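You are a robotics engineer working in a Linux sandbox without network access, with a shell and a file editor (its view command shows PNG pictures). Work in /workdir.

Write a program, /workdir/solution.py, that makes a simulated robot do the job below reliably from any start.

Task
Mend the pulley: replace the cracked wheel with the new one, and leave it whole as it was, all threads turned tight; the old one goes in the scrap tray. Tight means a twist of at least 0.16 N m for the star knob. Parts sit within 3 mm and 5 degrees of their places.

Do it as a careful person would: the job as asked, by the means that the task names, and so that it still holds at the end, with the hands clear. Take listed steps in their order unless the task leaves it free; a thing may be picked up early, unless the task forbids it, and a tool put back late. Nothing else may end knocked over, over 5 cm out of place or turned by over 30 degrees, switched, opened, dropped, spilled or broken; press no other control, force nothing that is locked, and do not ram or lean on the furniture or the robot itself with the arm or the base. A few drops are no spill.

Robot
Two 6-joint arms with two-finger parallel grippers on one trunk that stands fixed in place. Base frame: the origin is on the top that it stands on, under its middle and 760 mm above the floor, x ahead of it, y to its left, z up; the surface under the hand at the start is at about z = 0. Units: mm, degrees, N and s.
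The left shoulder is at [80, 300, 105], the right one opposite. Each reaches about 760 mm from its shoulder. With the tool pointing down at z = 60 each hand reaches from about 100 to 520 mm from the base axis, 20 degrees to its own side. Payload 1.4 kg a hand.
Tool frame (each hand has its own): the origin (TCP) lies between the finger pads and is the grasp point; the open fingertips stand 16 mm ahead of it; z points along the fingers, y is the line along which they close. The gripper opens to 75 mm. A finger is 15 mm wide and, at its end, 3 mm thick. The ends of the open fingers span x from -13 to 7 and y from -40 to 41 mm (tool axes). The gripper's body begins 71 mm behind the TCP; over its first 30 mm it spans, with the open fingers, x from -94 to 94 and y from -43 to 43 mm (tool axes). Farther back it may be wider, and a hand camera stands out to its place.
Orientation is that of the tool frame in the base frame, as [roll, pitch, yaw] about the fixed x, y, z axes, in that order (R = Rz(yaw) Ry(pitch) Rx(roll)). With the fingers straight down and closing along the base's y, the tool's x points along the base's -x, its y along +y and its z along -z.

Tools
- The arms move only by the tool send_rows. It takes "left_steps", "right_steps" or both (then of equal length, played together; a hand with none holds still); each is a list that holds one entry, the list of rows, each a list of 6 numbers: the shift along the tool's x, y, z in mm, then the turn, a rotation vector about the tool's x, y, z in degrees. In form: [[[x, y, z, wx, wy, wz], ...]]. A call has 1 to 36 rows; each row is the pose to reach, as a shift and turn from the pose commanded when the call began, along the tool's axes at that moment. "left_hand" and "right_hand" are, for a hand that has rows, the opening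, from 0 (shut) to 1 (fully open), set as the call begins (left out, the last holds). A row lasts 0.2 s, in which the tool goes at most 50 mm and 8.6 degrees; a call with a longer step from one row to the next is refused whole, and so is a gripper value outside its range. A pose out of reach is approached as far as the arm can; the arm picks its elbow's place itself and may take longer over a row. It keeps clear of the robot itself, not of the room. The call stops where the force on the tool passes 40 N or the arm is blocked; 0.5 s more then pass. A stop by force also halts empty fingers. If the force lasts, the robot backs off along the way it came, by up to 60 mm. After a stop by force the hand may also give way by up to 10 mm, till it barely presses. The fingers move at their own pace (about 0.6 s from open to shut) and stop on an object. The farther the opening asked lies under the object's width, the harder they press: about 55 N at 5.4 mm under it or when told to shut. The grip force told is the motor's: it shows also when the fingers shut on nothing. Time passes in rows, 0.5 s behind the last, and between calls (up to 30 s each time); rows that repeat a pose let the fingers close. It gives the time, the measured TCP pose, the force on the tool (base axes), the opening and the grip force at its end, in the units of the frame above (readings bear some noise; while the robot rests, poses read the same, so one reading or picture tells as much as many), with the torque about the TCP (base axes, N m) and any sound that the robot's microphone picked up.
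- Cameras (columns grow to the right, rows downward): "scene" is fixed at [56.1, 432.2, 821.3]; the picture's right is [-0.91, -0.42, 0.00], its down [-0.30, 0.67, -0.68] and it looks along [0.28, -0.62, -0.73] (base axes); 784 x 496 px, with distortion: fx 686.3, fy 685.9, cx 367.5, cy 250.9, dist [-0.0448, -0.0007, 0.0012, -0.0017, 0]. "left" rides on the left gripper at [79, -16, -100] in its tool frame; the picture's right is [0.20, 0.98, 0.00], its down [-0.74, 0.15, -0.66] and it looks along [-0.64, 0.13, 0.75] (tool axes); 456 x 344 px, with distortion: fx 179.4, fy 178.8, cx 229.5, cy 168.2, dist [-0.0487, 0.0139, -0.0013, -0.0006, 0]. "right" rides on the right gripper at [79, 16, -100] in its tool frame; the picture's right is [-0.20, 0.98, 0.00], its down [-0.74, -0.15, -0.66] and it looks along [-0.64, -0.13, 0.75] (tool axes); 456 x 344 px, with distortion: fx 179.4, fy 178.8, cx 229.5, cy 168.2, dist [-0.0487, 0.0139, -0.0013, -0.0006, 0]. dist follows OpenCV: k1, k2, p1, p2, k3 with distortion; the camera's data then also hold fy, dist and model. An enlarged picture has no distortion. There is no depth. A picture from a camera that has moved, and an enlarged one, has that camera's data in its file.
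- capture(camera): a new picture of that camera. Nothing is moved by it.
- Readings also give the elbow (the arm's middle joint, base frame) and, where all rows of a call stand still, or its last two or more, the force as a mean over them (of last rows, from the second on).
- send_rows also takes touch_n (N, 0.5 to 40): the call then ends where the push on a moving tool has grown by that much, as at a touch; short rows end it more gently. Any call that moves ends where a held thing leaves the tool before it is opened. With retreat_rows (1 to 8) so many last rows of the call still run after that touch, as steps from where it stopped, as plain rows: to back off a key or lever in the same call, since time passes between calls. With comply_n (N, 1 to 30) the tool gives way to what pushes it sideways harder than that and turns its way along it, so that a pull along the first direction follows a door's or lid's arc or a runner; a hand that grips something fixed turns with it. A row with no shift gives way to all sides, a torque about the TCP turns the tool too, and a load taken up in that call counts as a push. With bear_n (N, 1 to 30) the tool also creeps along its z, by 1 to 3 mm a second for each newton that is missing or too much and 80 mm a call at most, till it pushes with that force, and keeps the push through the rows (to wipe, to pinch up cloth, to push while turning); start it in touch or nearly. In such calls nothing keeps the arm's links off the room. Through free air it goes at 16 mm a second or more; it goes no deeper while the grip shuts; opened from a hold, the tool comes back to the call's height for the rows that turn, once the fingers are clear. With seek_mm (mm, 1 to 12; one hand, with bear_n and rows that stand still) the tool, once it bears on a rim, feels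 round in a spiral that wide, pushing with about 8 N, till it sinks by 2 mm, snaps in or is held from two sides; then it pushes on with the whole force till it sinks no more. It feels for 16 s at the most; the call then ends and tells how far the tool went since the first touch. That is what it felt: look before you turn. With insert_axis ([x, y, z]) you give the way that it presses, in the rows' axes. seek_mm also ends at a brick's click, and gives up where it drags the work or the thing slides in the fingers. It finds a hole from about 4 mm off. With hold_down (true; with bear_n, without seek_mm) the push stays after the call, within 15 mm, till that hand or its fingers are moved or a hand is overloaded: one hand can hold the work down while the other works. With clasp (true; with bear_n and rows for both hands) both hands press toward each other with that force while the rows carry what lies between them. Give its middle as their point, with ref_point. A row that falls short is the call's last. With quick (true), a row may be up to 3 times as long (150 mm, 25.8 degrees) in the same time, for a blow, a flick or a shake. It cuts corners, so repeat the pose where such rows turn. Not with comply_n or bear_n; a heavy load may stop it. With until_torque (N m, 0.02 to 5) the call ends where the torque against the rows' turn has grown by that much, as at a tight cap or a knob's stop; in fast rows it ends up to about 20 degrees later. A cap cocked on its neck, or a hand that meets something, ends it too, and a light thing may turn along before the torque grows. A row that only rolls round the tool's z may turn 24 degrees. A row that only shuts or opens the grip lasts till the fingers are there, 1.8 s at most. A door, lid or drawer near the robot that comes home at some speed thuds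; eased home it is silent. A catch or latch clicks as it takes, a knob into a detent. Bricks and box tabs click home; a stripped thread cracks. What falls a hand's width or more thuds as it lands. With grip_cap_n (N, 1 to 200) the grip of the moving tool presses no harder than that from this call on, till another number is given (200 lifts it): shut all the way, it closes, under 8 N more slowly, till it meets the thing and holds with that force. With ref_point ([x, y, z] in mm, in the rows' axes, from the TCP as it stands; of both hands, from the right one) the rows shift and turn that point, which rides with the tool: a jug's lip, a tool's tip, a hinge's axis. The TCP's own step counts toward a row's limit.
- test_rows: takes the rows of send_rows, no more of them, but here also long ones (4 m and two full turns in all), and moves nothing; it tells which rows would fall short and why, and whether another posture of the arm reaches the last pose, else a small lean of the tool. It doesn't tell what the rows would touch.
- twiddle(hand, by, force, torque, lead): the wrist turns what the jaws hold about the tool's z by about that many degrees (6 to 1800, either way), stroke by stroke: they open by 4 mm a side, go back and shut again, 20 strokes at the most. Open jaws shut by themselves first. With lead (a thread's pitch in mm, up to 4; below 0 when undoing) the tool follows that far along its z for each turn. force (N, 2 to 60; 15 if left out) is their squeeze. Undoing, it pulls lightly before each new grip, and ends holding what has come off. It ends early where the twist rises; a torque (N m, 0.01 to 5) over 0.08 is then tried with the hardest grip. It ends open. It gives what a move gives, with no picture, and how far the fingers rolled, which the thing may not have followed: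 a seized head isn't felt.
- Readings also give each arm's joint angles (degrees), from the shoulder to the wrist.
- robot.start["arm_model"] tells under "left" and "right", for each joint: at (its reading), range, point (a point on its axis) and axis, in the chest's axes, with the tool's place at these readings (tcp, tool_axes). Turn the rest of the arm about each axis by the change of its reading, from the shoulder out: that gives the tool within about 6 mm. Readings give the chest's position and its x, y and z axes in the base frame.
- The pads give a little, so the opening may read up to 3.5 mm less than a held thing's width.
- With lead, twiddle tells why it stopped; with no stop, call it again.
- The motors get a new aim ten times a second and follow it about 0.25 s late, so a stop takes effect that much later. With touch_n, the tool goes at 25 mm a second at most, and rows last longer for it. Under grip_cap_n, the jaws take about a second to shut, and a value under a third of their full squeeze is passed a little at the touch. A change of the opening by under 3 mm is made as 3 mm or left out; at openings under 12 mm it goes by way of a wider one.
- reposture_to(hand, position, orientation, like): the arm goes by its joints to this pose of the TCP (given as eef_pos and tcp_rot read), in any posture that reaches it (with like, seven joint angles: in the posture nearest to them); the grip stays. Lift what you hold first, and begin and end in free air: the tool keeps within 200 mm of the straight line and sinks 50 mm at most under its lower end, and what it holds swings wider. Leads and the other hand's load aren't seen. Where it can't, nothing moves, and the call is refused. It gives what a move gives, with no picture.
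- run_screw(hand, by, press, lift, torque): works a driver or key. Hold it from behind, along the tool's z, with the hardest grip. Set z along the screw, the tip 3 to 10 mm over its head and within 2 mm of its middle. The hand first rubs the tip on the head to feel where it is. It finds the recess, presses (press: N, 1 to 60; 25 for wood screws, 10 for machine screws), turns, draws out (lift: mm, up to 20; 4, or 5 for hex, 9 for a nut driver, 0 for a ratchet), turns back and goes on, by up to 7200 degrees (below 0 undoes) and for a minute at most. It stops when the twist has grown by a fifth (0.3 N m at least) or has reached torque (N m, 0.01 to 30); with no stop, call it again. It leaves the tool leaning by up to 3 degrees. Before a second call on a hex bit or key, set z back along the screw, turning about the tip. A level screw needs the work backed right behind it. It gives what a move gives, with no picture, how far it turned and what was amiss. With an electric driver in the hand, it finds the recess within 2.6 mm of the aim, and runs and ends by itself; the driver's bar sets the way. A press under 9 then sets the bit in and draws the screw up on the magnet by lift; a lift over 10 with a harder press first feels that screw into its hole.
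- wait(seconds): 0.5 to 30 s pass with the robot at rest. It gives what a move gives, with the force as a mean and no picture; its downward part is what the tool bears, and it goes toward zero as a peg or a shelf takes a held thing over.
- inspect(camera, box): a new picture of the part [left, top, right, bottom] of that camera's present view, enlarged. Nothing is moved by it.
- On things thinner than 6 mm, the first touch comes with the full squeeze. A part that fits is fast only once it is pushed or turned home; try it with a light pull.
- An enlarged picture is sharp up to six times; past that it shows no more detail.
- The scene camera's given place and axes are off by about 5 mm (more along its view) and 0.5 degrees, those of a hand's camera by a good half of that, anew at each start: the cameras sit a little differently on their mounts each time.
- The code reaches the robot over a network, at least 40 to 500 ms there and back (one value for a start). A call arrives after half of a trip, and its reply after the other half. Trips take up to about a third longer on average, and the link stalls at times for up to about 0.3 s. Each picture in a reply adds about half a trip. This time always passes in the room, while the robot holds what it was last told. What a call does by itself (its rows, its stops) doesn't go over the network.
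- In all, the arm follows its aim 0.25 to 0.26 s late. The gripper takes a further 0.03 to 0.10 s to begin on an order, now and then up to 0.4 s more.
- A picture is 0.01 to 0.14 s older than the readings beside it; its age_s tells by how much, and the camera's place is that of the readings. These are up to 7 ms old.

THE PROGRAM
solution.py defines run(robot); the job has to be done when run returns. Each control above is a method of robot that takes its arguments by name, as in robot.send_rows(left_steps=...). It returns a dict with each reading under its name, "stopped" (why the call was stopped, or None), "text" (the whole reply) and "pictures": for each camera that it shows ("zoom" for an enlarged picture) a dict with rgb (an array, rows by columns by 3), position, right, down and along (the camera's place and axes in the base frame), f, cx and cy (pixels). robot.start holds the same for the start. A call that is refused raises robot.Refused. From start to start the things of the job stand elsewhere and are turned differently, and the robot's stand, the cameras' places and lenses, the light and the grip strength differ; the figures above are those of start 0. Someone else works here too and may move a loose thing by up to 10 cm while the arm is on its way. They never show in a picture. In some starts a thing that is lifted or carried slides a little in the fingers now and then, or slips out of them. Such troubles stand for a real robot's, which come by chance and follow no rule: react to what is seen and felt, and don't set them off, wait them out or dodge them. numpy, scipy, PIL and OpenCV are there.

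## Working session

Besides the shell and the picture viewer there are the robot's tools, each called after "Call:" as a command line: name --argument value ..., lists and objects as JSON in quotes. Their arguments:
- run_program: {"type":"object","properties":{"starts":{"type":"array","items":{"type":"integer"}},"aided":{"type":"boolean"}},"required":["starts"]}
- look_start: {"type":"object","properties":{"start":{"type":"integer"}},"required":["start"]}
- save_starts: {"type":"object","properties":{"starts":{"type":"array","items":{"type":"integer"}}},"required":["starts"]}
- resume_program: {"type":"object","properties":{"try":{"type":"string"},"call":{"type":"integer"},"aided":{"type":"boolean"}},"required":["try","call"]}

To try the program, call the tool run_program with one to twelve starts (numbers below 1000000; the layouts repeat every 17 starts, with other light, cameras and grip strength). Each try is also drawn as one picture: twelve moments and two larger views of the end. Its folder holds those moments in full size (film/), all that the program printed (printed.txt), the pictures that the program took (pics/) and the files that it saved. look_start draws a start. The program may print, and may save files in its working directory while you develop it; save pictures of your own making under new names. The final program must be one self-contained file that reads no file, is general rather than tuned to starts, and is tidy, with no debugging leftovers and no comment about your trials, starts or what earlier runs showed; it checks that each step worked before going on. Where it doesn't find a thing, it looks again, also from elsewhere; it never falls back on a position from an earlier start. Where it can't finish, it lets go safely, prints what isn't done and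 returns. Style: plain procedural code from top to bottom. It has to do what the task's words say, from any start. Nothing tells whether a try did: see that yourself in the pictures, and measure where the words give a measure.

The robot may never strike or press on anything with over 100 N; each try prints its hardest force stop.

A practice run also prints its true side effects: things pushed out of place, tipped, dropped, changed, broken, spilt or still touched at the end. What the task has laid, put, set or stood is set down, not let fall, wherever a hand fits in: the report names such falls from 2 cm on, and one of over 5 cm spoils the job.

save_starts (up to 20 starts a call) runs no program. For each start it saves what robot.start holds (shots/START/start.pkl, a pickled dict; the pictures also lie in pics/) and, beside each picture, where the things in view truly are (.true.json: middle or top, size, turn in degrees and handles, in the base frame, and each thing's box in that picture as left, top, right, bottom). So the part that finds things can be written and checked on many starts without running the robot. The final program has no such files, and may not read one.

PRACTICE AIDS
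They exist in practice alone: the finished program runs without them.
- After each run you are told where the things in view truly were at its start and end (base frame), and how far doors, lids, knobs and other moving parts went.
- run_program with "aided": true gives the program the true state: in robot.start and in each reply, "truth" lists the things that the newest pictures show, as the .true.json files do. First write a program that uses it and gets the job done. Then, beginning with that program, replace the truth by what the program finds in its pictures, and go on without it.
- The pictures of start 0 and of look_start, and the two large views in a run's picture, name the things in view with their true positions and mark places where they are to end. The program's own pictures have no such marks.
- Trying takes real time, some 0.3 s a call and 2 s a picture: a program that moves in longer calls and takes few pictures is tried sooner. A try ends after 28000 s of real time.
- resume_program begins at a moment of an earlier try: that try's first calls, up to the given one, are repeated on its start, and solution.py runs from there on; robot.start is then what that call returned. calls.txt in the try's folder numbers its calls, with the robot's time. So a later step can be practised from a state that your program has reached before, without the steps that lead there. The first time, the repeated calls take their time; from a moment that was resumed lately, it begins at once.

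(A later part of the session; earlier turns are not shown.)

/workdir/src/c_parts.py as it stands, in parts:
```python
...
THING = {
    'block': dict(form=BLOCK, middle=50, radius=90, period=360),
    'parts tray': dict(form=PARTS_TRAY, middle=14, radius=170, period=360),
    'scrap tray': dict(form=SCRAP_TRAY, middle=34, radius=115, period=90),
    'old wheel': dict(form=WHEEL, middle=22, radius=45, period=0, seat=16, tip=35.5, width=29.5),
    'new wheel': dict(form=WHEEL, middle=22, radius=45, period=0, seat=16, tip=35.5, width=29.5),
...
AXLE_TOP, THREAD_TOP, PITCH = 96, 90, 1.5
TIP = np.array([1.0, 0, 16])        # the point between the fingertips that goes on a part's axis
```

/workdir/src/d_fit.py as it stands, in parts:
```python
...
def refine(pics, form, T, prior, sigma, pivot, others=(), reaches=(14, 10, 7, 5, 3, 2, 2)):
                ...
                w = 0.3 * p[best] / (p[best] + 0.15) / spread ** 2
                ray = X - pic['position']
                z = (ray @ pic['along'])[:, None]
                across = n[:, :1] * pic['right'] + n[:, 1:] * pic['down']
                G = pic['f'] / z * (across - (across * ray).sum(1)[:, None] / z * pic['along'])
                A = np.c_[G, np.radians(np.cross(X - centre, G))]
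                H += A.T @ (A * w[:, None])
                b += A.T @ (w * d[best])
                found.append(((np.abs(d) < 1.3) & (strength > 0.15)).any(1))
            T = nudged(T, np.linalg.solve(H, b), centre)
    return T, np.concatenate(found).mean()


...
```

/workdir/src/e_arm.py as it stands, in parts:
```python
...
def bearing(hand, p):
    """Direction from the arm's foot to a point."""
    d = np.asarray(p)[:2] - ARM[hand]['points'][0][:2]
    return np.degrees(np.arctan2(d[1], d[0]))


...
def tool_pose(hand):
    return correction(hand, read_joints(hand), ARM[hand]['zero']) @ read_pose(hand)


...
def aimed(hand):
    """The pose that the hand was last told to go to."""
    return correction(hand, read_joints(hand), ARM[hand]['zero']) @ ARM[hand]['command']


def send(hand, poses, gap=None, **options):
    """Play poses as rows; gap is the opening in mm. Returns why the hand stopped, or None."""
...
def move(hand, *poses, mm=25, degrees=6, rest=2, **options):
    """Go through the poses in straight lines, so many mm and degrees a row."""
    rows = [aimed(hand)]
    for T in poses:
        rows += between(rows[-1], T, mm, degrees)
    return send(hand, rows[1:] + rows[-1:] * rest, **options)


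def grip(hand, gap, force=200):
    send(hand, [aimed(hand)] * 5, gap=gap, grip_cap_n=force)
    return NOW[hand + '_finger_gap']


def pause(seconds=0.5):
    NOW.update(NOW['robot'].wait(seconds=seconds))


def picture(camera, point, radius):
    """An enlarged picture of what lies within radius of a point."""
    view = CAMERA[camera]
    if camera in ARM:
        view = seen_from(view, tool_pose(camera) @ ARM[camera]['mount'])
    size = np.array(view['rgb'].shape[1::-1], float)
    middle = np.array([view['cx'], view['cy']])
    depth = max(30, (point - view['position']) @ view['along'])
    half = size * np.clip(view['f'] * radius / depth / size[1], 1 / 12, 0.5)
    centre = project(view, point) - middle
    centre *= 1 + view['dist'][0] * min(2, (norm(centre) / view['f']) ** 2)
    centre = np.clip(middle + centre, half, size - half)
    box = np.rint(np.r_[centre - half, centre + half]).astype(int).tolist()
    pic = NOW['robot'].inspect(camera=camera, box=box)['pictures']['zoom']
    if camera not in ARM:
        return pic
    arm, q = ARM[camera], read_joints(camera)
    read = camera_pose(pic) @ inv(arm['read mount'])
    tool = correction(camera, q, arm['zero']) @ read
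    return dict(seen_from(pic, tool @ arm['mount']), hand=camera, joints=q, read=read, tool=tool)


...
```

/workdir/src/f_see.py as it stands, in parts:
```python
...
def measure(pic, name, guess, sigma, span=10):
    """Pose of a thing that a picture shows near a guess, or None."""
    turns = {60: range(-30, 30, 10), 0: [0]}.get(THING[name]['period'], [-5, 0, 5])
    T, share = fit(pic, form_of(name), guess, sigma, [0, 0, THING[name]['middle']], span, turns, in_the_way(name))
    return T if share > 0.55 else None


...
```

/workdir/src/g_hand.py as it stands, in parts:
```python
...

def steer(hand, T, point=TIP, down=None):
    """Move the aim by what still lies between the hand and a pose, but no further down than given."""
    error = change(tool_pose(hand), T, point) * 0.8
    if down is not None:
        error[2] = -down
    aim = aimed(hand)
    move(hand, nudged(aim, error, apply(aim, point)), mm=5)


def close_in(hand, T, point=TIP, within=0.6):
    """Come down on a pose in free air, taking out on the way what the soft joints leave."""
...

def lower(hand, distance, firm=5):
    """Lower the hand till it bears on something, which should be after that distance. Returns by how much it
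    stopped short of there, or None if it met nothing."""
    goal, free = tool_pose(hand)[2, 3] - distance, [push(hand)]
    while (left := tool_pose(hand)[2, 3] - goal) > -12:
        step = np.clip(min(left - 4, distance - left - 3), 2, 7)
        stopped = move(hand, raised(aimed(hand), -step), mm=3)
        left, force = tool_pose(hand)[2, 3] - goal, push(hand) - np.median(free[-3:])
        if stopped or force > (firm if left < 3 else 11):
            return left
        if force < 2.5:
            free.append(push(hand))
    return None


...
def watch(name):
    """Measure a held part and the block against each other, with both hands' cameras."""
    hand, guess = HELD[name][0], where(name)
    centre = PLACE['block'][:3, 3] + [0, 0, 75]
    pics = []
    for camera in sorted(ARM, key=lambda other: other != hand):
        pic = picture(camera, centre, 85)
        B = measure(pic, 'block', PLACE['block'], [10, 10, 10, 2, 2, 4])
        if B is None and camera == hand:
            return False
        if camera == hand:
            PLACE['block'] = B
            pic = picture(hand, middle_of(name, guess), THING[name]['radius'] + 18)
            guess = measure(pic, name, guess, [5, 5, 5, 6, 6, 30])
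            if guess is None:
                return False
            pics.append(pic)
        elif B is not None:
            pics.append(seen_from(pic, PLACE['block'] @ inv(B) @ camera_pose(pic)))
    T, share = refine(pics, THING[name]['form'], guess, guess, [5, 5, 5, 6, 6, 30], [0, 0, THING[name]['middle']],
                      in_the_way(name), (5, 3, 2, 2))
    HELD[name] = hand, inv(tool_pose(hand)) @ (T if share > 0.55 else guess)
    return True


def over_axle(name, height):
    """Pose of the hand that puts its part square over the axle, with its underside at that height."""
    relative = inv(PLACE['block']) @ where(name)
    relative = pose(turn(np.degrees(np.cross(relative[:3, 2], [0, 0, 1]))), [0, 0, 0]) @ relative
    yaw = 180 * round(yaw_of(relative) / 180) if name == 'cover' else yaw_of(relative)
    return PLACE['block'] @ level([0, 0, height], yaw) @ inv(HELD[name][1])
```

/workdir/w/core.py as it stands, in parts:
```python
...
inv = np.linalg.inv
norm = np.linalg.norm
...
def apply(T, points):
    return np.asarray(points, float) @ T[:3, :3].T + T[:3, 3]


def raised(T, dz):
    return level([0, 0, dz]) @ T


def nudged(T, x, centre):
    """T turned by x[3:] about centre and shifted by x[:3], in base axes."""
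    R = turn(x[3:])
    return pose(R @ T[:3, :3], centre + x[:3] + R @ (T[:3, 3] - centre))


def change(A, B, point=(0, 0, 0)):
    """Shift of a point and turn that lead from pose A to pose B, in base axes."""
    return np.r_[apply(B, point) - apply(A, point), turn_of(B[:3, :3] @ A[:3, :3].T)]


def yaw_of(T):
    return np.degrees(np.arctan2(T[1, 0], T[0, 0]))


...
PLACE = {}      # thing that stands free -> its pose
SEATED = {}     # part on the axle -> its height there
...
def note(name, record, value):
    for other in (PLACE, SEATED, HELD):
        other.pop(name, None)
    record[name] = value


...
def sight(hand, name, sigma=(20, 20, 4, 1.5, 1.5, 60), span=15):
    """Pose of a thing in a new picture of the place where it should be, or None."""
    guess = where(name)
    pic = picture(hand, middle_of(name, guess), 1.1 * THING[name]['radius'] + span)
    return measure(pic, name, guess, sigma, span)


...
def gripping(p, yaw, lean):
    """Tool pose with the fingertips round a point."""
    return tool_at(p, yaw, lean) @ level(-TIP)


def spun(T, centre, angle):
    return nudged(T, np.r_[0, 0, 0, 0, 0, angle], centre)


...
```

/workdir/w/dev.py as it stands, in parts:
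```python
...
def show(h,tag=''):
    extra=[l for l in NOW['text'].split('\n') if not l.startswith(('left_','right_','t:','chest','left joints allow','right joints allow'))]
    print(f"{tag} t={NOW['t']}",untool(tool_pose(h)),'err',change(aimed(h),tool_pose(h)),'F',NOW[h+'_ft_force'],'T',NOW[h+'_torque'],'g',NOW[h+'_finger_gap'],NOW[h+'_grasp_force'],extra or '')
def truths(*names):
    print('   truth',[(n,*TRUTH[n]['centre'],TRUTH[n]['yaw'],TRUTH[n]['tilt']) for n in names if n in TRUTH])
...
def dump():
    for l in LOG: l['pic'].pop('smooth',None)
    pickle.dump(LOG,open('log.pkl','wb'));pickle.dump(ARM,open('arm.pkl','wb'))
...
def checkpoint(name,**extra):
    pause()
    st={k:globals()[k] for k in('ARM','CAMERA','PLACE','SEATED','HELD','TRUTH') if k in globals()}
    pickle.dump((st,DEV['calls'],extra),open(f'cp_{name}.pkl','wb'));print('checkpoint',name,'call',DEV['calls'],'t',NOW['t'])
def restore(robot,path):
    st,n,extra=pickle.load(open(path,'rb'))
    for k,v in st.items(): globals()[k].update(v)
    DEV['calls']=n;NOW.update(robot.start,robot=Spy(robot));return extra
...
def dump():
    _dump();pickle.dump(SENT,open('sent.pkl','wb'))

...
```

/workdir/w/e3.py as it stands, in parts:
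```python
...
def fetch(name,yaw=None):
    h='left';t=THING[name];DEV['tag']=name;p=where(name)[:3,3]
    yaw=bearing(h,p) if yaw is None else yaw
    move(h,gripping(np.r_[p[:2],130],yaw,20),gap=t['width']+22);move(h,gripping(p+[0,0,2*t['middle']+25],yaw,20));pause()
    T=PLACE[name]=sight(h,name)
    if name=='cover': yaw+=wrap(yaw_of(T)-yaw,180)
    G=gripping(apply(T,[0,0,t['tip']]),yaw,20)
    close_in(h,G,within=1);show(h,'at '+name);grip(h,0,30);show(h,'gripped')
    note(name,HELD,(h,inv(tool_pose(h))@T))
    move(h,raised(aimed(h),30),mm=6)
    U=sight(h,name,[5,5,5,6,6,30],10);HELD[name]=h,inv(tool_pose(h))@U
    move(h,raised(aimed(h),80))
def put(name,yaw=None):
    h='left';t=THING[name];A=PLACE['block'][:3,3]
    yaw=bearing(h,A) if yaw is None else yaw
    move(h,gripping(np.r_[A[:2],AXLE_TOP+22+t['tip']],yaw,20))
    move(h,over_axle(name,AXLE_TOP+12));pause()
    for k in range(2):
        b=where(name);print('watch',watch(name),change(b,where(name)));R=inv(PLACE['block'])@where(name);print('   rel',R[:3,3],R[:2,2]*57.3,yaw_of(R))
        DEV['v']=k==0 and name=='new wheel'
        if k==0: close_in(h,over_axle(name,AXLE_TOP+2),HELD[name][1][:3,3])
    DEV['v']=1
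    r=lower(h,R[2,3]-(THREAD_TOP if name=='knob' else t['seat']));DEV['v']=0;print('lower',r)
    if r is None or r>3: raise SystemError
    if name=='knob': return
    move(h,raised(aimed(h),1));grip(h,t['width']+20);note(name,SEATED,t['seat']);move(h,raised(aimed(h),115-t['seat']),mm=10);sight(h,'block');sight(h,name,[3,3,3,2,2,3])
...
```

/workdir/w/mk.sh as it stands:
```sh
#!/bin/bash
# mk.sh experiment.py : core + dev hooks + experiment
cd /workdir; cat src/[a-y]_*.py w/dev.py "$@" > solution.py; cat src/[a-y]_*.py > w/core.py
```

View /workdir/w/a.png

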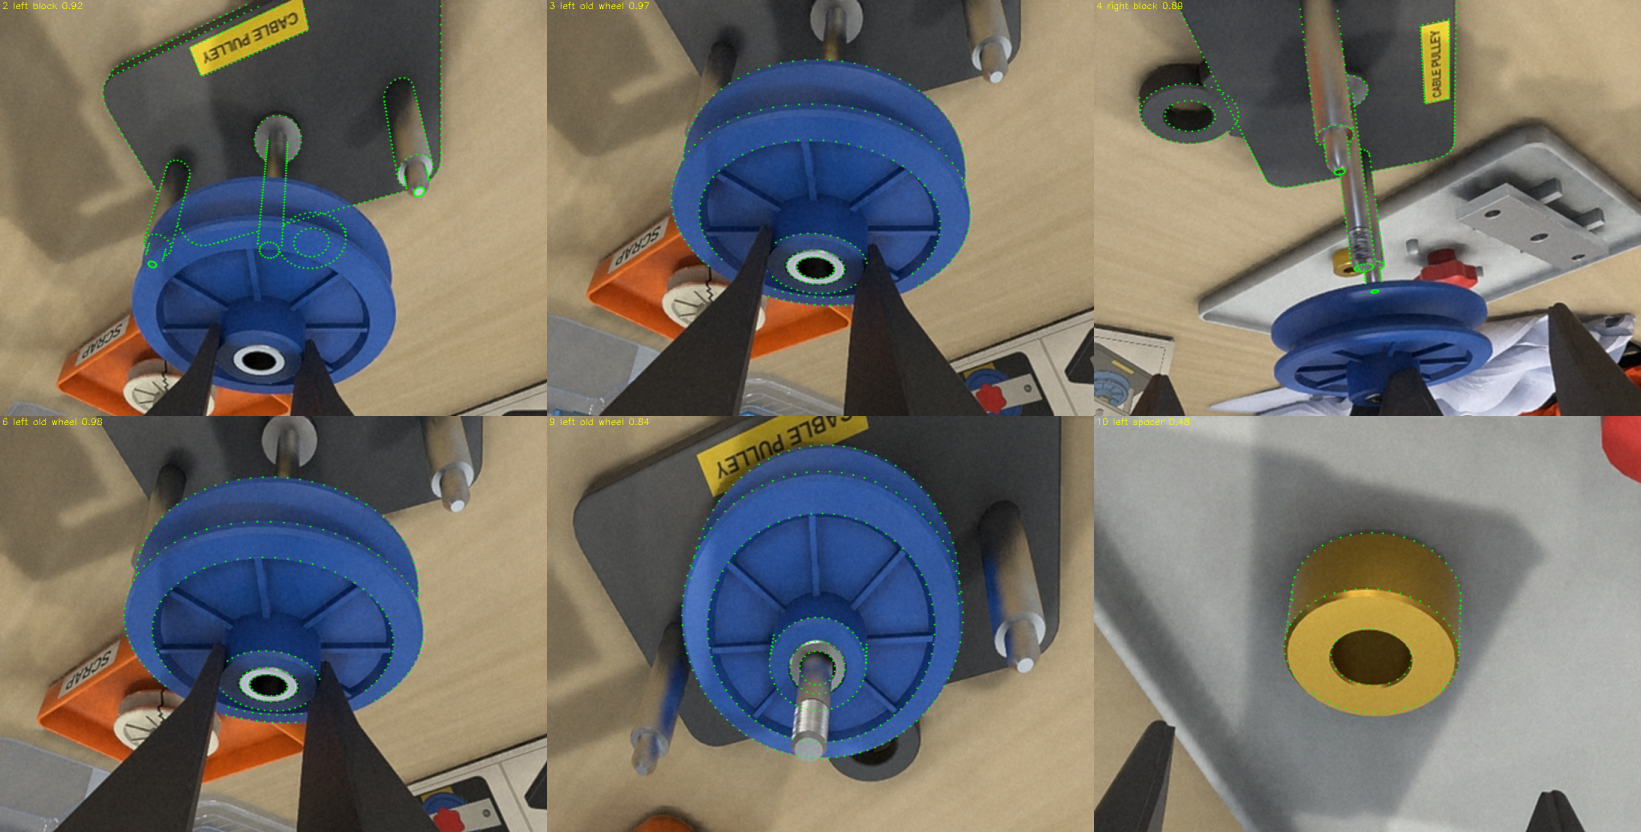

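```bash
cd /workdir && python3 - <<'EOF'
import re
def sub(f,a,b):
    s=open(f).read();assert a in s,(f,a);open(f,'w').write(s.replace(a,b))
sub('src/d_fit.py',"found.append(((np.abs(d) < 1.3) & (strength > 0.15)).any(1))","found.append(((np.abs(d) < np.maximum(1.3, 0.45 * pic['f'] / z)) & (strength > 0.15)).any(1))")
sub('src/e_arm.py',"view['f'] * radius / depth","view['f'] * max(radius, 40) / depth")
s=open('src/g_hand.py').read()
i=s.index('def steer(');j=s.index('def lower(')
s=s[:i]+'''def close_in(hand, T, point=TIP):
    """Come down on a pose in free air, taking out on the way what the soft joints leave."""
    spare = 4
    while spare:
        error, aim = change(tool_pose(hand), T, point), aimed(hand)
        if error[2] > -1.2 and norm(error[:2]) < 0.7:
            return
        step = np.r_[0.7 * error[:2], np.clip(min(-2.5, 0.5 * error[2]), error[2], 0) if error[2] < 0 else 0,
                     0.7 * error[3:] * (np.abs(error[3:]) > 0.45)]
        before = tool_pose(hand)[2, 3]
        if move(hand, nudged(aim, step, apply(aim, point)), mm=5):
            return
        spare -= before - tool_pose(hand)[2, 3] < 1


'''+s[j:]
open('src/g_hand.py','w').write(s)
sub('w/e3.py','close_in(h,G,within=1)','close_in(h,G)')
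sub('w/e3.py',"DEV['v']=k==0 and name=='new wheel'","DEV['v']=0")
sub('w/e3.py',"over_axle(name,AXLE_TOP+12)","over_axle(name,AXLE_TOP+14)")
sub('w/e3.py',"DEV['v']=1","DEV['v']=name!='new wheel'")
sub('src/f_see.py',"    turns = {60","    sigma = np.r_[sigma[:5], sigma[5] if THING[name]['period'] else 0.1]\n    turns = {60")
sub('src/g_hand.py',"guess, guess, [5, 5, 5, 6, 6, 30]","guess, guess, [5, 5, 5, 6, 6, 0.1]")
EOF
w/mk.sh w/e3.py; python3 -c "import solution"
```

```text
(no output)
```

Call:
resume_program --try "010_start6" --call 333 --aided true

```text
start 6: the program crashed; ended at 867 s after 170 calls; force stops 0; side effects: none; picture: runs/012_start6/film.png
truly, at the start (base frame, mm): pulley block middle [247.0, -2.0, 48.0], turned -118.0 degrees; new wheel middle [396.0, 235.0, 26.0], turned -84.0 degrees; pulley cover middle [230.0, 7.0, 76.0], turned -118.0 degrees; star knob middle [230.0, 7.0, 95.0], turned -118.0 degrees; cracked wheel middle [230.0, 7.0, 38.0], turned -118.0 degrees; scrap tray top [319.0, -229.0, 4.0], turned -98.0 degrees; table box left latch middle [287.0, -377.0, 119.0], turned to 148.0 degrees (shut 0.0, open 150.0); left pulley parts tray middle [321.0, 227.0, 8.0], turned -84.0 degrees; scrap tray middle [319.0, -229.0, 17.0], turned -98.0 degrees; tee shirt middle [486.0, 510.0, 22.0], its own corners (two of the hem, then the upper outer ends) [[741.0, 396.0, 3.0], [740.0, 559.0, 9.0], [396.0, 605.0, 35.0], [385.0, 403.0, 46.0]], the middle of its top edge [265.0, 514.0, 8.0], 34% lying open; storage box middle [290.0, -550.0, 80.0], turned -89.0 degrees; table box carry handle middle [537.0, -540.0, 18.0], turned to -0.0 degrees (shut 0.0, open 92.0); box lid middle [550.0, -540.0, 7.0],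 turned -92.0 degrees; cable pulley leaflet middle [665.0, -14.0, 133.0], turned -85.0 degrees; green t-shirt middle [63.0, -530.0, 30.0], its own corners (two of the hem, then the upper outer ends) [[-14.0, -509.0, 2.0], [52.0, -559.0, 5.0], [51.0, -616.0, 1.0], [8.0, -441.0, 1.0]], the middle of its top edge [162.0, -555.0, 9.0], 18% lying open; shorts middle [489.0, 709.0, 10.0], its own corners (two of the hem, then the upper outer ends) [[227.0, 806.0, 2.0], [277.0, 575.0, 2.0], [742.0, 638.0, 14.0], [687.0, 836.0, 2.0]], the middle of its top edge [722.0, 720.0, 6.0], 49% lying open
truly, at the end (base frame, mm): pulley block middle [249.0, 9.0, 48.0], turned -81.0 degrees; new wheel middle [229.0, 6.0, 38.0], turned -99.0 degrees; brass spacer middle [230.0, 6.0, 66.0], turned -73.0 degrees; pulley cover middle [230.0, 5.0, 76.0], turned -81.0 degrees; star knob middle [230.0, 6.0, 103.0], turned -46.0 degrees; cracked wheel middle [316.0, -233.0, 26.0], turned -164.0 degrees; scrap tray top [319.0, -229.0, 4.0], turned -98.0 degrees; table box left latch middle [287.0, -377.0, 119.0], turned to 148.0 degrees (shut 0.0, open 150.0); left pulley parts tray middle [321.0, 227.0, 8.0], turned -84.0 degrees; scrap tray middle [319.0, -229.0, 17.0], turned -98.0 degrees; green t-shirt middle [63.0, -530.0, 30.0], its own corners (two of the hem, then the upper outer ends) [[-14.0, -509.0, 2.0], [52.0, -559.0, 5.0], [51.0, -616.0, 1.0], [8.0, -441.0, 1.0]], the middle of its top edge [162.0, -555.0, 9.0], 18% lying open; storage box middle [290.0, -550.0, 80.0], turned -89.0 degrees; cable pulley leaflet middle [665.0, -14.0, 133.0], turned -85.0 degrees
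truly, parts that move: table box left latch turns from 0 (shut) to 150 (open) degrees: 148 at the start, 148 to 148 on the way, 148 at the end; table box carry handle turns from 0 (shut) to 92 (open) degrees: -0 at the start, -0 to -0 on the way, -0 at the end
 [-1.  -0.1  0.7 -0.1 -0.3 -0.2]
     fit #36 left knob 0.92 [225.7   9.8  99.2] yaw -1.4 tilt 0.5 d [-0.7  1.   0.8 -0.2  0.1  0.1]
     fit #37 right block 0.84 [229.3   5.3   2.9] yaw -118.5 tilt 0.2 d [ 2.9 -3.4  1.8  0.3  1.1 -1. ]
watch True [-0.2  0.1  0.1 -0.2 -0.   0.1]
   rel [-0.3  0.2 97.4] [-0.2  0.2] 116.08263406310962
   m t=843.7 [223.5  14.  121.4 -58.3  20.4  -1. ] err [-1.4  1.6  1.7  0.1  0.6  0.3] F [0.5, -1.5, 2.4] T [0.01, 0.0, -0.04] g 42.2 28.9 
   m t=844.9 [223.5  13.4 119.8 -58.4  20.8  -0.9] err [-1.4  1.   2.2 -0.2  0.4  0.2] F [0.5, 0.5, 1.4] T [0.03, 0.0, 0.0] g 42.2 29.2 
   m t=846.1 [223.6  13.4 117.7 -58.4  20.7  -0.8] err [-1.4  1.   2.1 -0.   0.3  0.3] F [-0.2, 1.2, 0.0] T [-0.02, 0.1, -0.04] g 42.2 28.3 
   m t=847.4 [224.1  13.  115.6 -58.3  20.9  -0.8] err [-0.9  0.5  2.  -0.2  0.2  0.4] F [0.5, 0.0, 0.7] T [-0.02, 0.05, -0.01] g 42.2 28.7 
   m t=848.5 [224.4  12.9 113.8 -58.2  20.8  -0.7] err [-0.6  0.4  2.3 -0.1  0.3  0.5] F [-0.3, 2.2, 1.0] T [-0.16, 0.31, -0.04] g 42.2 28.9 
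   m t=849.8 [224.4  13.1 113.4 -58.2  20.9  -0.8] err [-0.7  0.6  3.9 -0.2  0.2  0.5] F [-0.3, 1.6, 7.1] T [0.05, 0.16, 0.04] g 42.2 28.7 
lower -1.384214325948463
checkpoint knob call 498 t 852.7
back t=855.7 [225.1   7.5 112.7  -2.3  21.1  -0.3] err [ 2.2 -1.2  3.2  0.2 -0.3 -3.4] F [1.7, 1.2, 1.7] T [0.32, 0.1, -0.56] g 41.5 30.3 
first t=860.7 [ 228.5   10.2  111.9 -117.5   21.9   -0.9] err [-1.4 -2.2  2.9 -0.7  0.9  1.1] F [-2.8, 0.6, -0.4] T [0.17, 0.0, 0.07] g 41.2 29.7 
     fit #38 left block 0.37 [227.1   6.   -1.7] yaw -122.2 tilt 1.9 d [ 0.5 -1.  -2.8 -1.6  0.8 -4.7]
Traceback (most recent call last):
  File "solution.py", line 755, in run
    PLACE['block']=sight(h,'block');K=sight(h,'knob',[.3,.3,4,.3,.3,60],5);R=inv(PLACE['block'])@K;print('knob',k,R[:3,3],yaw_of(R));SEATED['knob']=R[2,3]
                                      ~~~~~^^^^^^^^^^^^^^^^^^^^^^^^^^^^^^^
  File "solution.py", line 554, in sight
    guess = where(name)
  File "solution.py", line 517, in where
    return PLACE['block'] @ level([0, 0, SEATED[name]])
           ~~~~~~~~~~~~~~~^~~~~~~~~~~~~~~~~~~~~~~~~~~~~
ValueError: matmul: Input operand 0 does not have enough dimensions (has 0, gufunc core with signature (n?,k),(k,m?)->(n?,m?) requires 1)
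```

```bash
cd /workdir; cat runs/012_start6/printed.txt | grep -v "fit #.*block" | cut -c1-170
```

```text
29.246973446025464
     fit #0 left old wheel 0.93 [392.5 239.8   2.6] yaw -84.0 tilt 0.9 d [ 0.1  0.7  0.1  0.4 -0.8  0. ]
at new wheel t=650.3 [387.3 240.3  52.8 -10.   20.   -0.3] err [-4.3  2.2 -0.2 -0.2  0.7  0.4] F [-0.7, 0.7, 0.3] T [0.02, 0.02, 0.0] g 51.8 0.1 
gripped t=652.7 [387.6 239.3  52.5 -10.2  19.9  -0.1] err [-4.   1.3 -0.5  0.   0.7  0.3] F [0.9, 0.9, 2.0] T [0.0, 0.06, -0.03] g 28.2 29.0 
     fit #1 left old wheel 0.98 [392.7 238.6  30.3] yaw -84.1 tilt 1.1 d [-0.8 -0.8  0.3 -0.1 -0.2  0. ]
     fit #3 left old wheel 0.98 [227.   13.  112.8] yaw -132.4 tilt 0.5 d [-0.3 -0.   0.3  0.   0.1  0. ]
watch True [-0.  -0.2 -0.   0.1 -0.1  0. ]
   rel [ -2.8  -3.5 112.4] [0.4 0.3] -15.009731274697682
     fit #6 left old wheel 0.98 [228.8   9.3  99. ] yaw -132.3 tilt 0.5 d [-0.1  0.3  0.1 -0.1  0.2  0. ]
watch True [ 0.2 -0.1 -0.3 -0.1  0.   0. ]
   rel [-0.1 -0.1 98.5] [0.1 0.1] -14.895130434972666
lower 0.44755615737111043
     fit #9 left old wheel 0.87 [227.1   8.3  16.9] yaw -117.4 tilt 1.1 d [-2.   0.   0.8 -0.7 -0.8  0. ]
     fit #10 left spacer 0.97 [337.9 169.9   1.9] yaw -73.0 tilt 0.4 d [ 0.9 -0.1 -0.6  0.3 -0.3  0. ]
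at spacer t=714.4 [333.6 172.3  19.5 -24.7  19.9  -0.4] err [-3.8  0.7  0.4 -0.2  0.8  0.9] F [-1.4, 0.6, -0.2] T [-0.02, 0.05, -0.03] g 46.2 0.0 
gripped t=716.8 [333.8 171.7  19.2 -25.1  20.   -0.2] err [-3.6  0.2  0.1 -0.1  0.7  0.6] F [0.2, 0.0, 0.5] T [0.01, 0.06, 0.0] g 23.9 28.5 
     fit #11 left spacer 0.96 [338.  170.5  31.4] yaw -72.9 tilt 0.4 d [-1.6  0.7  1.3 -0.1  0.1  0. ]
     fit #13 left spacer 1.00 [228.6  12.6 111. ] yaw -106.5 tilt 0.3 d [ 0.   0.4  0.3 -0.  -0.2  0. ]
watch True [-0.1  0.5  0.5  0.  -0.1 -0. ]
   rel [ -3.   -0.8 110.7] [0.3 0.8] 10.84405014991457
     fit #16 left spacer 1.00 [228.1   9.   99.5] yaw -106.7 tilt 0.4 d [ 0.  -0.3 -0.1 -0.1  0.   0. ]
watch True [ 0.  -0.4 -0.2 -0.1  0.1  0. ]
   rel [-1.3  1.8 99. ] [-0.2  0.4] 10.829948528786641
   m t=734.2 [227.2  11.6 113.3 -58.5  20.1  -0.9] err [0.4 2.  2.1 0.3 0.2 0.6] F [-0.6, -0.1, 0.1] T [0.02, -0.04, 0.01] g 23.9 28.7 
   m t=735.4 [226.9  11.8 110.9 -58.5  20.   -1.1] err [0.1 2.2 1.7 0.3 0.4 0.5] F [0.1, -0.5, 1.4] T [0.0, 0.02, -0.04] g 23.9 28.2 
   m t=736.6 [226.6  11.7 109.  -58.5  20.   -1.1] err [-0.1  2.1  2.   0.3  0.4  0.5] F [0.6, -0.5, 0.5] T [0.06, -0.03, 0.02] g 23.9 28.6 
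   m t=738.0 [226.4  11.7 106.3 -58.5  20.1  -1.1] err [-0.3  2.   2.4  0.2  0.4  0.6] F [0.8, -0.4, 0.7] T [0.03, 0.01, -0.01] g 23.9 27.8 
   m t=739.4 [226.5  11.2 100.3 -58.5  20.1  -1.1] err [-0.3  1.4  2.2  0.2  0.4  0.6] F [-0.2, -0.3, 0.5] T [0.0, -0.01, 0.0] g 23.9 28.1 
   m t=741.0 [225.5  11.9  93.6 -58.5  20.1  -1.2] err [-1.2  2.1  2.5  0.2  0.4  0.5] F [-0.4, 0.0, 0.8] T [0.03, -0.01, 0.0] g 23.9 28.7 
   m t=742.6 [225.9  11.5  86.7 -58.5  20.   -1.2] err [-0.9  1.7  2.7  0.3  0.5  0.6] F [0.8, -0.3, 1.1] T [0.0, -0.01, -0.01] g 23.9 28.2 
   m t=744.2 [226.   11.6  80.5 -58.5  20.   -1.2] err [-0.8  1.7  3.1  0.3  0.5  0.6] F [-0.1, -0.4, 0.4] T [0.01, 0.04, 0.0] g 23.9 28.2 
   m t=745.5 [225.9  11.7  78.  -58.5  20.1  -1.2] err [-1.   1.7  2.6  0.2  0.4  0.6] F [0.2, 0.2, 0.9] T [0.01, -0.02, -0.03] g 23.9 28.3 
   m t=746.9 [226.   11.9  76.4 -58.4  20.1  -1.2] err [-0.9  1.9  3.1  0.2  0.4  0.7] F [0.0, 0.1, 5.0] T [0.09, -0.04, -0.01] g 23.9 28.3 
   m t=748.1 [225.5  11.8  76.  -58.5  20.1  -1.2] err [-1.4  1.7  4.8  0.2  0.4  0.6] F [0.2, 0.9, 10.8] T [0.09, -0.06, -0.02] g 23.9 28.1 
lower -0.12854717318342068
     fit #19 left spacer 0.86 [228.9   8.9  60.7] yaw -117.6 tilt 0.6 d [ 2.8  0.6  0.3 -0.2  0.1  0. ]
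     fit #20 left cover 0.96 [218.2 219.2  13.9] yaw -83.1 tilt 0.5 d [-0.7  0.1  1.4  0.4  0.3 -0.1]
at cover t=767.8 [217.7 223.3  26.5 -83.6  19.9   0.2] err [-2.9  1.3  1.2  0.2  0.5  0.5] F [0.3, 1.3, 0.7] T [0.02, 0.05, 0.01] g 57.7 0.0 
gripped t=770.4 [217.1 223.   25.7 -83.6  19.9   0.1] err [-3.5  1.1  0.4  0.2  0.6  0.5] F [1.5, -0.7, 1.7] T [-0.01, 0.08, 0.0] g 35.6 30.3 
     fit #21 left cover 0.94 [218.6 218.1  43.1] yaw -83.0 tilt 0.4 d [-1.2 -0.8  0.6  0.   0.4  0.1]
     fit #23 left cover 0.99 [225.3  10.8 110.7] yaw -116.8 tilt 0.7 d [-0.1  0.3  0.1  0.3  0.  -0.1]
watch True [-0.2  0.1 -0.1 -0.2 -0.5 -0. ]
   rel [ -0.3  -2.  109. ] [ 0.3 -0.1] 1.099450686945244
     fit #26 left cover 0.98 [227.   10.1  99.4] yaw -117.9 tilt 0.4 d [ 0.1  0.3  0.2  0.5  0.5 -0.1]
watch True [0.3 0.3 0.2 0.6 0.6 0. ]
   rel [ 0.4 -0.6 98.5] [0.2 0.3] -0.08450263818801289
   m t=789.1 [ 229.6   13.9  108.5 -118.5   20.5    0.5] err [0.6 3.2 1.3 0.4 0.4 1. ] F [-0.6, 0.7, -1.3] T [0.01, 0.0, 0.01] g 35.6 31.2 
   m t=790.2 [ 229.    13.2  107.5 -118.7   20.5    0.6] err [-0.   2.4  2.4  0.3  0.3  0.9] F [-0.6, -0.2, -0.4] T [0.07, -0.01, -0.01] g 35.6 30.7 
   m t=791.5 [ 228.8   13.8  105.5 -118.6   20.5    0.5] err [-0.2  3.   2.4  0.4  0.4  1. ] F [1.3, -0.8, 0.3] T [0.02, 0.0, 0.0] g 35.6 30.4 
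   m t=792.6 [ 229.3   14.2  103.2 -118.6   20.5    0.5] err [0.3 3.3 2.2 0.4 0.4 1. ] F [0.6, -0.3, 0.2] T [0.02, 0.03, 0.01] g 35.6 30.5 
   m t=794.1 [ 228.9   14.    98.8 -118.6   20.5    0.5] err [-0.   3.1  2.2  0.4  0.4  1. ] F [0.7, -0.7, 0.3] T [0.04, 0.0, 0.0] g 35.6 30.2 
   m t=795.7 [ 228.9   13.6   92.2 -118.7   20.6    0.7] err [-0.1  2.6  2.7  0.2  0.2  1. ] F [-0.3, 0.3, 0.4] T [0.02, 0.0, 0.04] g 35.6 30.1 
   m t=797.1 [ 229.    13.7   87.2 -118.7   20.6    0.7] err [0.  2.7 1.9 0.2 0.2 1. ] F [0.4, -0.4, -0.4] T [0.03, -0.02, 0.01] g 35.6 30.5 
   m t=798.3 [ 228.9   13.9   85.3 -118.7   20.6    0.7] err [0.  2.8 2.1 0.2 0.2 1. ] F [-0.3, -0.3, 0.5] T [0.05, 0.02, 0.0] g 35.6 31.0 
   m t=799.5 [ 228.4   13.5   83.6 -118.7   20.5    0.6] err [-0.5  2.4  2.4  0.3  0.2  0.9] F [-1.3, 1.4, 3.6] T [0.09, -0.01, 0.0] g 35.6 30.3 
   m t=800.7 [ 228.7   13.9   83.3 -118.7   20.6    0.7] err [-0.2  2.7  4.2  0.2  0.2  1. ] F [1.2, -0.2, 10.4] T [0.19, -0.02, 0.01] g 35.6 30.4 
lower -0.7158051576739553
     fit #29 left cover 0.96 [225.8   9.4  73.5] yaw -118.0 tilt 0.4 d [-2.1 -0.9  0.6  0.2  0.2 -0.4]
     fit #30 left knob 0.88 [294.2 227.3   3.5] yaw 39.6 tilt 0.6 d [  0.2   0.2   1.    0.4   0.4 -29.4]
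at knob t=822.1 [289.6 228.3  28.7 -17.   19.8  -0.5] err [-3.7 -0.1  1.1 -0.3  0.8  0.3] F [0.0, -0.2, 1.0] T [0.02, -0.01, -0.04] g 64.8 0.0 
gripped t=824.5 [289.  228.5  27.8 -17.1  19.7  -0.3] err [-4.4  0.2  0.1 -0.1  0.9  0.3] F [-0.9, 1.4, 0.0] T [-0.01, 0.03, -0.07] g 42.2 29.0 
     fit #31 left knob 0.91 [295.  227.8  34.2] yaw 40.2 tilt 0.9 d [-1.2  0.4  1.   0.4 -0.3  0.4]
     fit #33 left knob 0.93 [228.4  10.5 112.6] yaw -1.2 tilt 0.5 d [-0.1  0.1  0.1  0.1 -0.1 -0. ]
watch True [ 0.5 -0.7 -0.7  0.1 -0.1 -0. ]
   rel [ -1.6   1.3 111.4] [0.1 1. ] 116.10599693845518
     fit #36 left knob 0.92 [225.7   9.8  99.2] yaw -1.4 tilt 0.5 d [-0.7  1.   0.8 -0.2  0.1  0.1]
watch True [-0.2  0.1  0.1 -0.2 -0.   0.1]
   rel [-0.3  0.2 97.4] [-0.2  0.2] 116.08263406310962
   m t=843.7 [223.5  14.  121.4 -58.3  20.4  -1. ] err [-1.4  1.6  1.7  0.1  0.6  0.3] F [0.5, -1.5, 2.4] T [0.01, 0.0, -0.04] g 42.2 28.9 
   m t=844.9 [223.5  13.4 119.8 -58.4  20.8  -0.9] err [-1.4  1.   2.2 -0.2  0.4  0.2] F [0.5, 0.5, 1.4] T [0.03, 0.0, 0.0] g 42.2 29.2 
   m t=846.1 [223.6  13.4 117.7 -58.4  20.7  -0.8] err [-1.4  1.   2.1 -0.   0.3  0.3] F [-0.2, 1.2, 0.0] T [-0.02, 0.1, -0.04] g 42.2 28.3 
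   m t=847.4 [224.1  13.  115.6 -58.3  20.9  -0.8] err [-0.9  0.5  2.  -0.2  0.2  0.4] F [0.5, 0.0, 0.7] T [-0.02, 0.05, -0.01] g 42.2 28.7 
   m t=848.5 [224.4  12.9 113.8 -58.2  20.8  -0.7] err [-0.6  0.4  2.3 -0.1  0.3  0.5] F [-0.3, 2.2, 1.0] T [-0.16, 0.31, -0.04] g 42.2 28.9 
   m t=849.8 [224.4  13.1 113.4 -58.2  20.9  -0.8] err [-0.7  0.6  3.9 -0.2  0.2  0.5] F [-0.3, 1.6, 7.1] T [0.05, 0.16, 0.04] g 42.2 28.7 
lower -1.384214325948463
checkpoint knob call 498 t 852.7
back t=855.7 [225.1   7.5 112.7  -2.3  21.1  -0.3] err [ 2.2 -1.2  3.2  0.2 -0.3 -3.4] F [1.7, 1.2, 1.7] T [0.32, 0.1, -0.56] g 41.5 30.3 
first t=860.7 [ 228.5   10.2  111.9 -117.5   21.9   -0.9] err [-1.4 -2.2  2.9 -0.7  0.9  1.1] F [-2.8, 0.6, -0.4] T [0.17, 0.0, 0.07] g 41.2 29.7 
Traceback (most recent call last):
  File "solution.py", line 755, in run
    PLACE['block']=sight(h,'block');K=sight(h,'knob',[.3,.3,4,.3,.3,60],5);R=inv(PLACE['block'])@K;print('knob',k,R[:3,3],yaw_of(R));SEATED['knob']=R[2,3]
                                      ~~~~~^^^^^^^^^^^^^^^^^^^^^^^^^^^^^^^
  File "solution.py", line 554, in sight
    guess = where(name)
  File "solution.py", line 517, in where
    return PLACE['block'] @ level([0, 0, SEATED[name]])
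           ~~~~~~~~~~~~~~~^~~~~~~~~~~~~~~~~~~~~~~~~~~~~
ValueError: matmul: Input operand 0 does not have enough dimensions (has 0, gufunc core with signature (n?,k),(k,m?)->(n?,m?) requires 1)
```

```bash
cd /workdir && cat > w/e4.py <<'EOF'
def run(robot):
    t0=time.time();print('wall',time.strftime('%X'))
    e=restore(robot,'/workdir/runs/012_start6/cp_knob.pkl');h='left'
    try:
        A=PLACE['block'][:3,3];G=aimed(h);way=bearing(h,A);DEV['tag']='screw'
        for a in (2,4,6,8,4,0): move(h,spun(G,A,a));show(h,f'pressed {a}')
        G=raised(G,2);move(h,G);show(h,'eased')
        for a in (3,6,9,0): move(h,spun(G,A,a));show(h,f'eased {a}')
        move(h,raised(G,4));show(h,'pull');move(h,raised(G,-1));show(h,'down');G=raised(G,-1)
        for a in (-3,-10,-30,-60): move(h,spun(G,A,a));show(h,f'cw {a}')
        note('knob',SEATED,89.5)
        for k in range(24):
            grip(h,58);move(h,gripping(A+[0,0,SEATED['knob']+9],way+60,20),degrees=8)
            if k%4==0 or SEATED['knob']<82.6:
                PLACE['block']=sight(h,'block');K=sight(h,'knob',[.3,.3,4,.3,.3,60],5);R=inv(PLACE['block'])@K;print('knob',k,R[:3,3],yaw_of(R));SEATED['knob']=R[2,3];A=PLACE['block'][:3,3]
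            grip(h,0,15);G=aimed(h)
            if SEATED['knob']>81.9:
                r=send(h,[raised(spun(G,A,-a),-a/240) for a in range(8,121,8)]+[raised(spun(G,A,-120),-.5)]*2,until_torque=.2)
            else:
                r=send(h,[raised(spun(G,A,-a),-a/240) for a in np.linspace(0,120,36)[1:]],until_torque=.15)
            show(h,f'stroke {k}');SEATED['knob']-=.5
            if r: break
        checkpoint('near');print('wall',time.time()-t0)
        grip(h,58);move(h,gripping(A+[0,0,90],way+30,20),degrees=8);pause();show(h,'open');grip(h,0,30);G=aimed(h);show(h,'shut')
        for a in range(2,40,2):
            move(h,spun(G,A,-a));show(h,f'tight {a}')
            if a%8==0: sight(h,'knob',[.3,.3,4,.3,.3,60],5);truths('pulley cover','star knob')
        grip(h,60);move(h,raised(aimed(h),50))
    finally: dump();print('wall',time.time()-t0)
EOF
w/mk.sh w/e4.py; python3 -c "import solution"
```

```text
(no output)
```

Call:
resume_program --try "012_start6" --call 498 --aided true

```text
start 6: the program ran to its end; ended at 1149 s after 131 calls; force stops 0; side effects: none; picture: runs/013_start6/film.png
truly, at the start (base frame, mm): pulley block middle [247.0, -2.0, 48.0], turned -118.0 degrees; new wheel middle [396.0, 235.0, 26.0], turned -84.0 degrees; pulley cover middle [230.0, 7.0, 76.0], turned -118.0 degrees; star knob middle [230.0, 7.0, 95.0], turned -118.0 degrees; cracked wheel middle [230.0, 7.0, 38.0], turned -118.0 degrees; scrap tray top [319.0, -229.0, 4.0], turned -98.0 degrees; table box left latch middle [287.0, -377.0, 119.0], turned to 148.0 degrees (shut 0.0, open 150.0); left pulley parts tray middle [321.0, 227.0, 8.0], turned -84.0 degrees; scrap tray middle [319.0, -229.0, 17.0], turned -98.0 degrees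; tee shirt middle [486.0, 510.0, 22.0], its own corners (two of the hem, then the upper outer ends) [[741.0, 396.0, 3.0], [740.0, 559.0, 9.0], [396.0, 605.0, 35.0], [385.0, 403.0, 46.0]], the middle of its top edge [265.0, 514.0, 8.0], 34% lying open; storage box middle [290.0, -550.0, 80.0], turned -89.0 degrees; table box carry handle middle [537.0, -540.0, 18.0], turned to -0.0 degrees (shut 0.0, open 92.0); box lid middle [550.0, -540.0, 7.0], turned -92.0 degrees; cable pulley leaflet middle [665.0, -14.0, 133.0], turned -85.0 degrees; green t-shirt middle [63.0, -530.0, 30.0], its own corners (two of the hem, then the upper outer ends) [[-14.0, -509.0, 2.0], [52.0, -559.0, 5.0], [51.0, -616.0, 1.0], [8.0, -441.0, 1.0]], the middle of its top edge [162.0, -555.0, 9.0], 18% lying open; shorts middle [489.0, 709.0, 10.0], its own corners (two of the hem, then the upper outer ends) [[227.0, 806.0, 2.0], [277.0, 575.0, 2.0], [742.0, 638.0, 14.0], [687.0, 836.0, 2.0]], the middle of its top edge [722.0, 720.0, 6.0], 49% lying open
truly, at the end (base frame, mm): pulley block middle [246.0, -5.0, 48.0], turned -134.0 degrees; new wheel middle [231.0, 9.0, 38.0], turned -148.0 degrees; brass spacer middle [232.0, 8.0, 66.0], turned -122.0 degrees; pulley cover middle [231.0, 9.0, 76.0], turned -134.0 degrees; star knob middle [232.0, 9.0, 95.0], turned 12.0 degrees; cracked wheel middle [316.0, -233.0, 26.0], turned -164.0 degrees; scrap tray top [319.0, -229.0, 4.0], turned -98.0 degrees; table box left latch middle [287.0, -377.0, 119.0], turned to 148.0 degrees (shut 0.0, open 150.0); scrap tray middle [319.0, -229.0, 17.0], turned -98.0 degrees; left pulley parts tray middle [321.0, 227.0, 8.0], turned -84.0 degrees; green t-shirt middle [63.0, -530.0, 30.0], its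 own corners (two of the hem, then the upper outer ends) [[-14.0, -509.0, 2.0], [52.0, -559.0, 5.0], [51.0, -616.0, 1.0], [8.0, -441.0, 1.0]], the middle of its top edge [162.0, -555.0, 9.0], 18% lying open; storage box middle [290.0, -550.0, 80.0], turned -89.0 degrees; cable pulley leaflet middle [665.0, -14.0, 133.0], turned -85.0 degrees
truly, parts that move: table box left latch turns from 0 (shut) to 150 (open) degrees: 148 at the start, 148 to 148 on the way, 148 at the end; table box carry handle turns from 0 (shut) to 92 (open) degrees: -0 at the start, -0 to -0 on the way, -0 at the end
.4  11.  105.8 -40.8  20.   -0.1] err [ 1.2 -0.7 -0.1 -0.1  0.   3.3] F [-2.0, 2.0, -0.6] T [-0.08, -0.08, 0.34] g 41.2 28.5 
tight 16 t=1131.2 [225.3  11.3 105.9 -42.4  20.1  -0.2] err [ 1.  -0.5 -0.1 -0.2  0.1  3.6] F [0.0, -2.9, 3.0] T [-0.01, -0.02, 0.3] g 41.2 27.5 
     fit #13 left knob 0.93 [227.3   9.6  81.9] yaw -120.1 tilt 0.3 d [ 1.1  1.   0.2 -0.2  0.6 -2.2]
   truth [('pulley cover', 230.0, 7.0, 76.0, -119.0, 0), ('star knob', 230.0, 7.0, 95.0, 30.0, 0)]
tight 18 t=1132.7 [225.5  11.4 106.  -44.6  20.1  -0.1] err [ 1.1 -0.5  0.  -0.2  0.   3.4] F [0.5, -2.1, 2.3] T [0.04, -0.01, 0.35] g 41.2 28.0 
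tight 20 t=1133.9 [225.4  11.5 105.9 -45.8  20.1  -0.2] err [ 0.8 -0.5 -0.  -0.2  0.1  4.2] F [-0.9, -0.7, 0.1] T [-0.07, 0.0, 0.54] g 41.2 27.4 
tight 22 t=1135.2 [225.3  11.4 105.9 -47.1  19.9  -0.3] err [ 0.6 -0.7 -0.  -0.1  0.2  4.9] F [-0.8, -0.8, 1.1] T [-0.02, 0.0, 0.56] g 41.2 26.6 
tight 24 t=1136.4 [225.4  11.8 106.  -48.9  20.   -0.3] err [ 0.6 -0.5  0.1 -0.2  0.2  5.1] F [0.1, -2.4, 1.9] T [0.02, 0.0, 0.59] g 41.2 27.0 
     fit #14 left knob 0.92 [227.2   9.6  81.8] yaw -125.0 tilt 0.5 d [ 1.   1.1  0.2 -0.2  0.4 -7.1]
   truth [('pulley cover', 230.0, 7.0, 76.0, -121.0, 0), ('star knob', 231.0, 7.0, 95.0, 25.0, 0)]
tight 26 t=1138.0 [225.9  12.2 106.  -51.3  19.8  -0.4] err [ 1.  -0.1  0.1 -0.1  0.4  4.7] F [-0.7, 0.2, 0.4] T [0.01, -0.02, 0.57] g 41.2 27.1 
tight 28 t=1139.2 [225.7  12.7 105.8 -53.   19.9  -0.5] err [ 0.7  0.3 -0.1 -0.2  0.4  5. ] F [-0.5, -1.4, 2.8] T [0.1, -0.01, 0.61] g 41.2 27.4 
tight 30 t=1140.4 [225.9  12.9 105.6 -55.3  19.9  -0.4] err [ 0.7  0.4 -0.2 -0.1  0.4  4.6] F [-1.7, 1.5, 0.0] T [-0.03, 0.03, 0.54] g 41.2 27.2 
tight 32 t=1141.6 [226.2  12.5 105.6 -57.5  19.8  -0.5] err [ 0.9 -0.  -0.3 -0.1  0.5  4.4] F [-1.6, 1.6, 0.2] T [-0.13, 0.07, 0.53] g 41.2 26.8 
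     fit #15 left knob 0.44 [227.1   9.3  81.8] yaw -126.7 tilt 1.1 d [ 0.7  0.8  0.2  0.  -0.3 -8.8]
   truth [('pulley cover', 231.0, 8.0, 76.0, -129.0, 0), ('star knob', 232.0, 8.0, 95.0, 17.0, 0)]
tight 34 t=1143.0 [226.5  12.9 105.6 -58.5  20.   -0.5] err [ 1.   0.3 -0.3 -0.2  0.4  5.4] F [0.5, -2.2, 2.8] T [0.06, 0.02, 0.62] g 41.2 26.7 
tight 36 t=1144.2 [227.   13.  105.5 -61.1  19.9  -0.4] err [ 1.3  0.3 -0.4 -0.1  0.4  4.8] F [-1.2, 1.5, 1.0] T [-0.09, 0.03, 0.51] g 41.2 26.5 
tight 38 t=1145.4 [227.1  13.2 105.8 -62.8  19.9  -0.5] err [ 1.3  0.4 -0.1 -0.2  0.4  5.1] F [0.1, -1.1, 2.6] T [0.07, 0.05, 0.63] g 41.2 26.8 
wall 851.9222679138184
```

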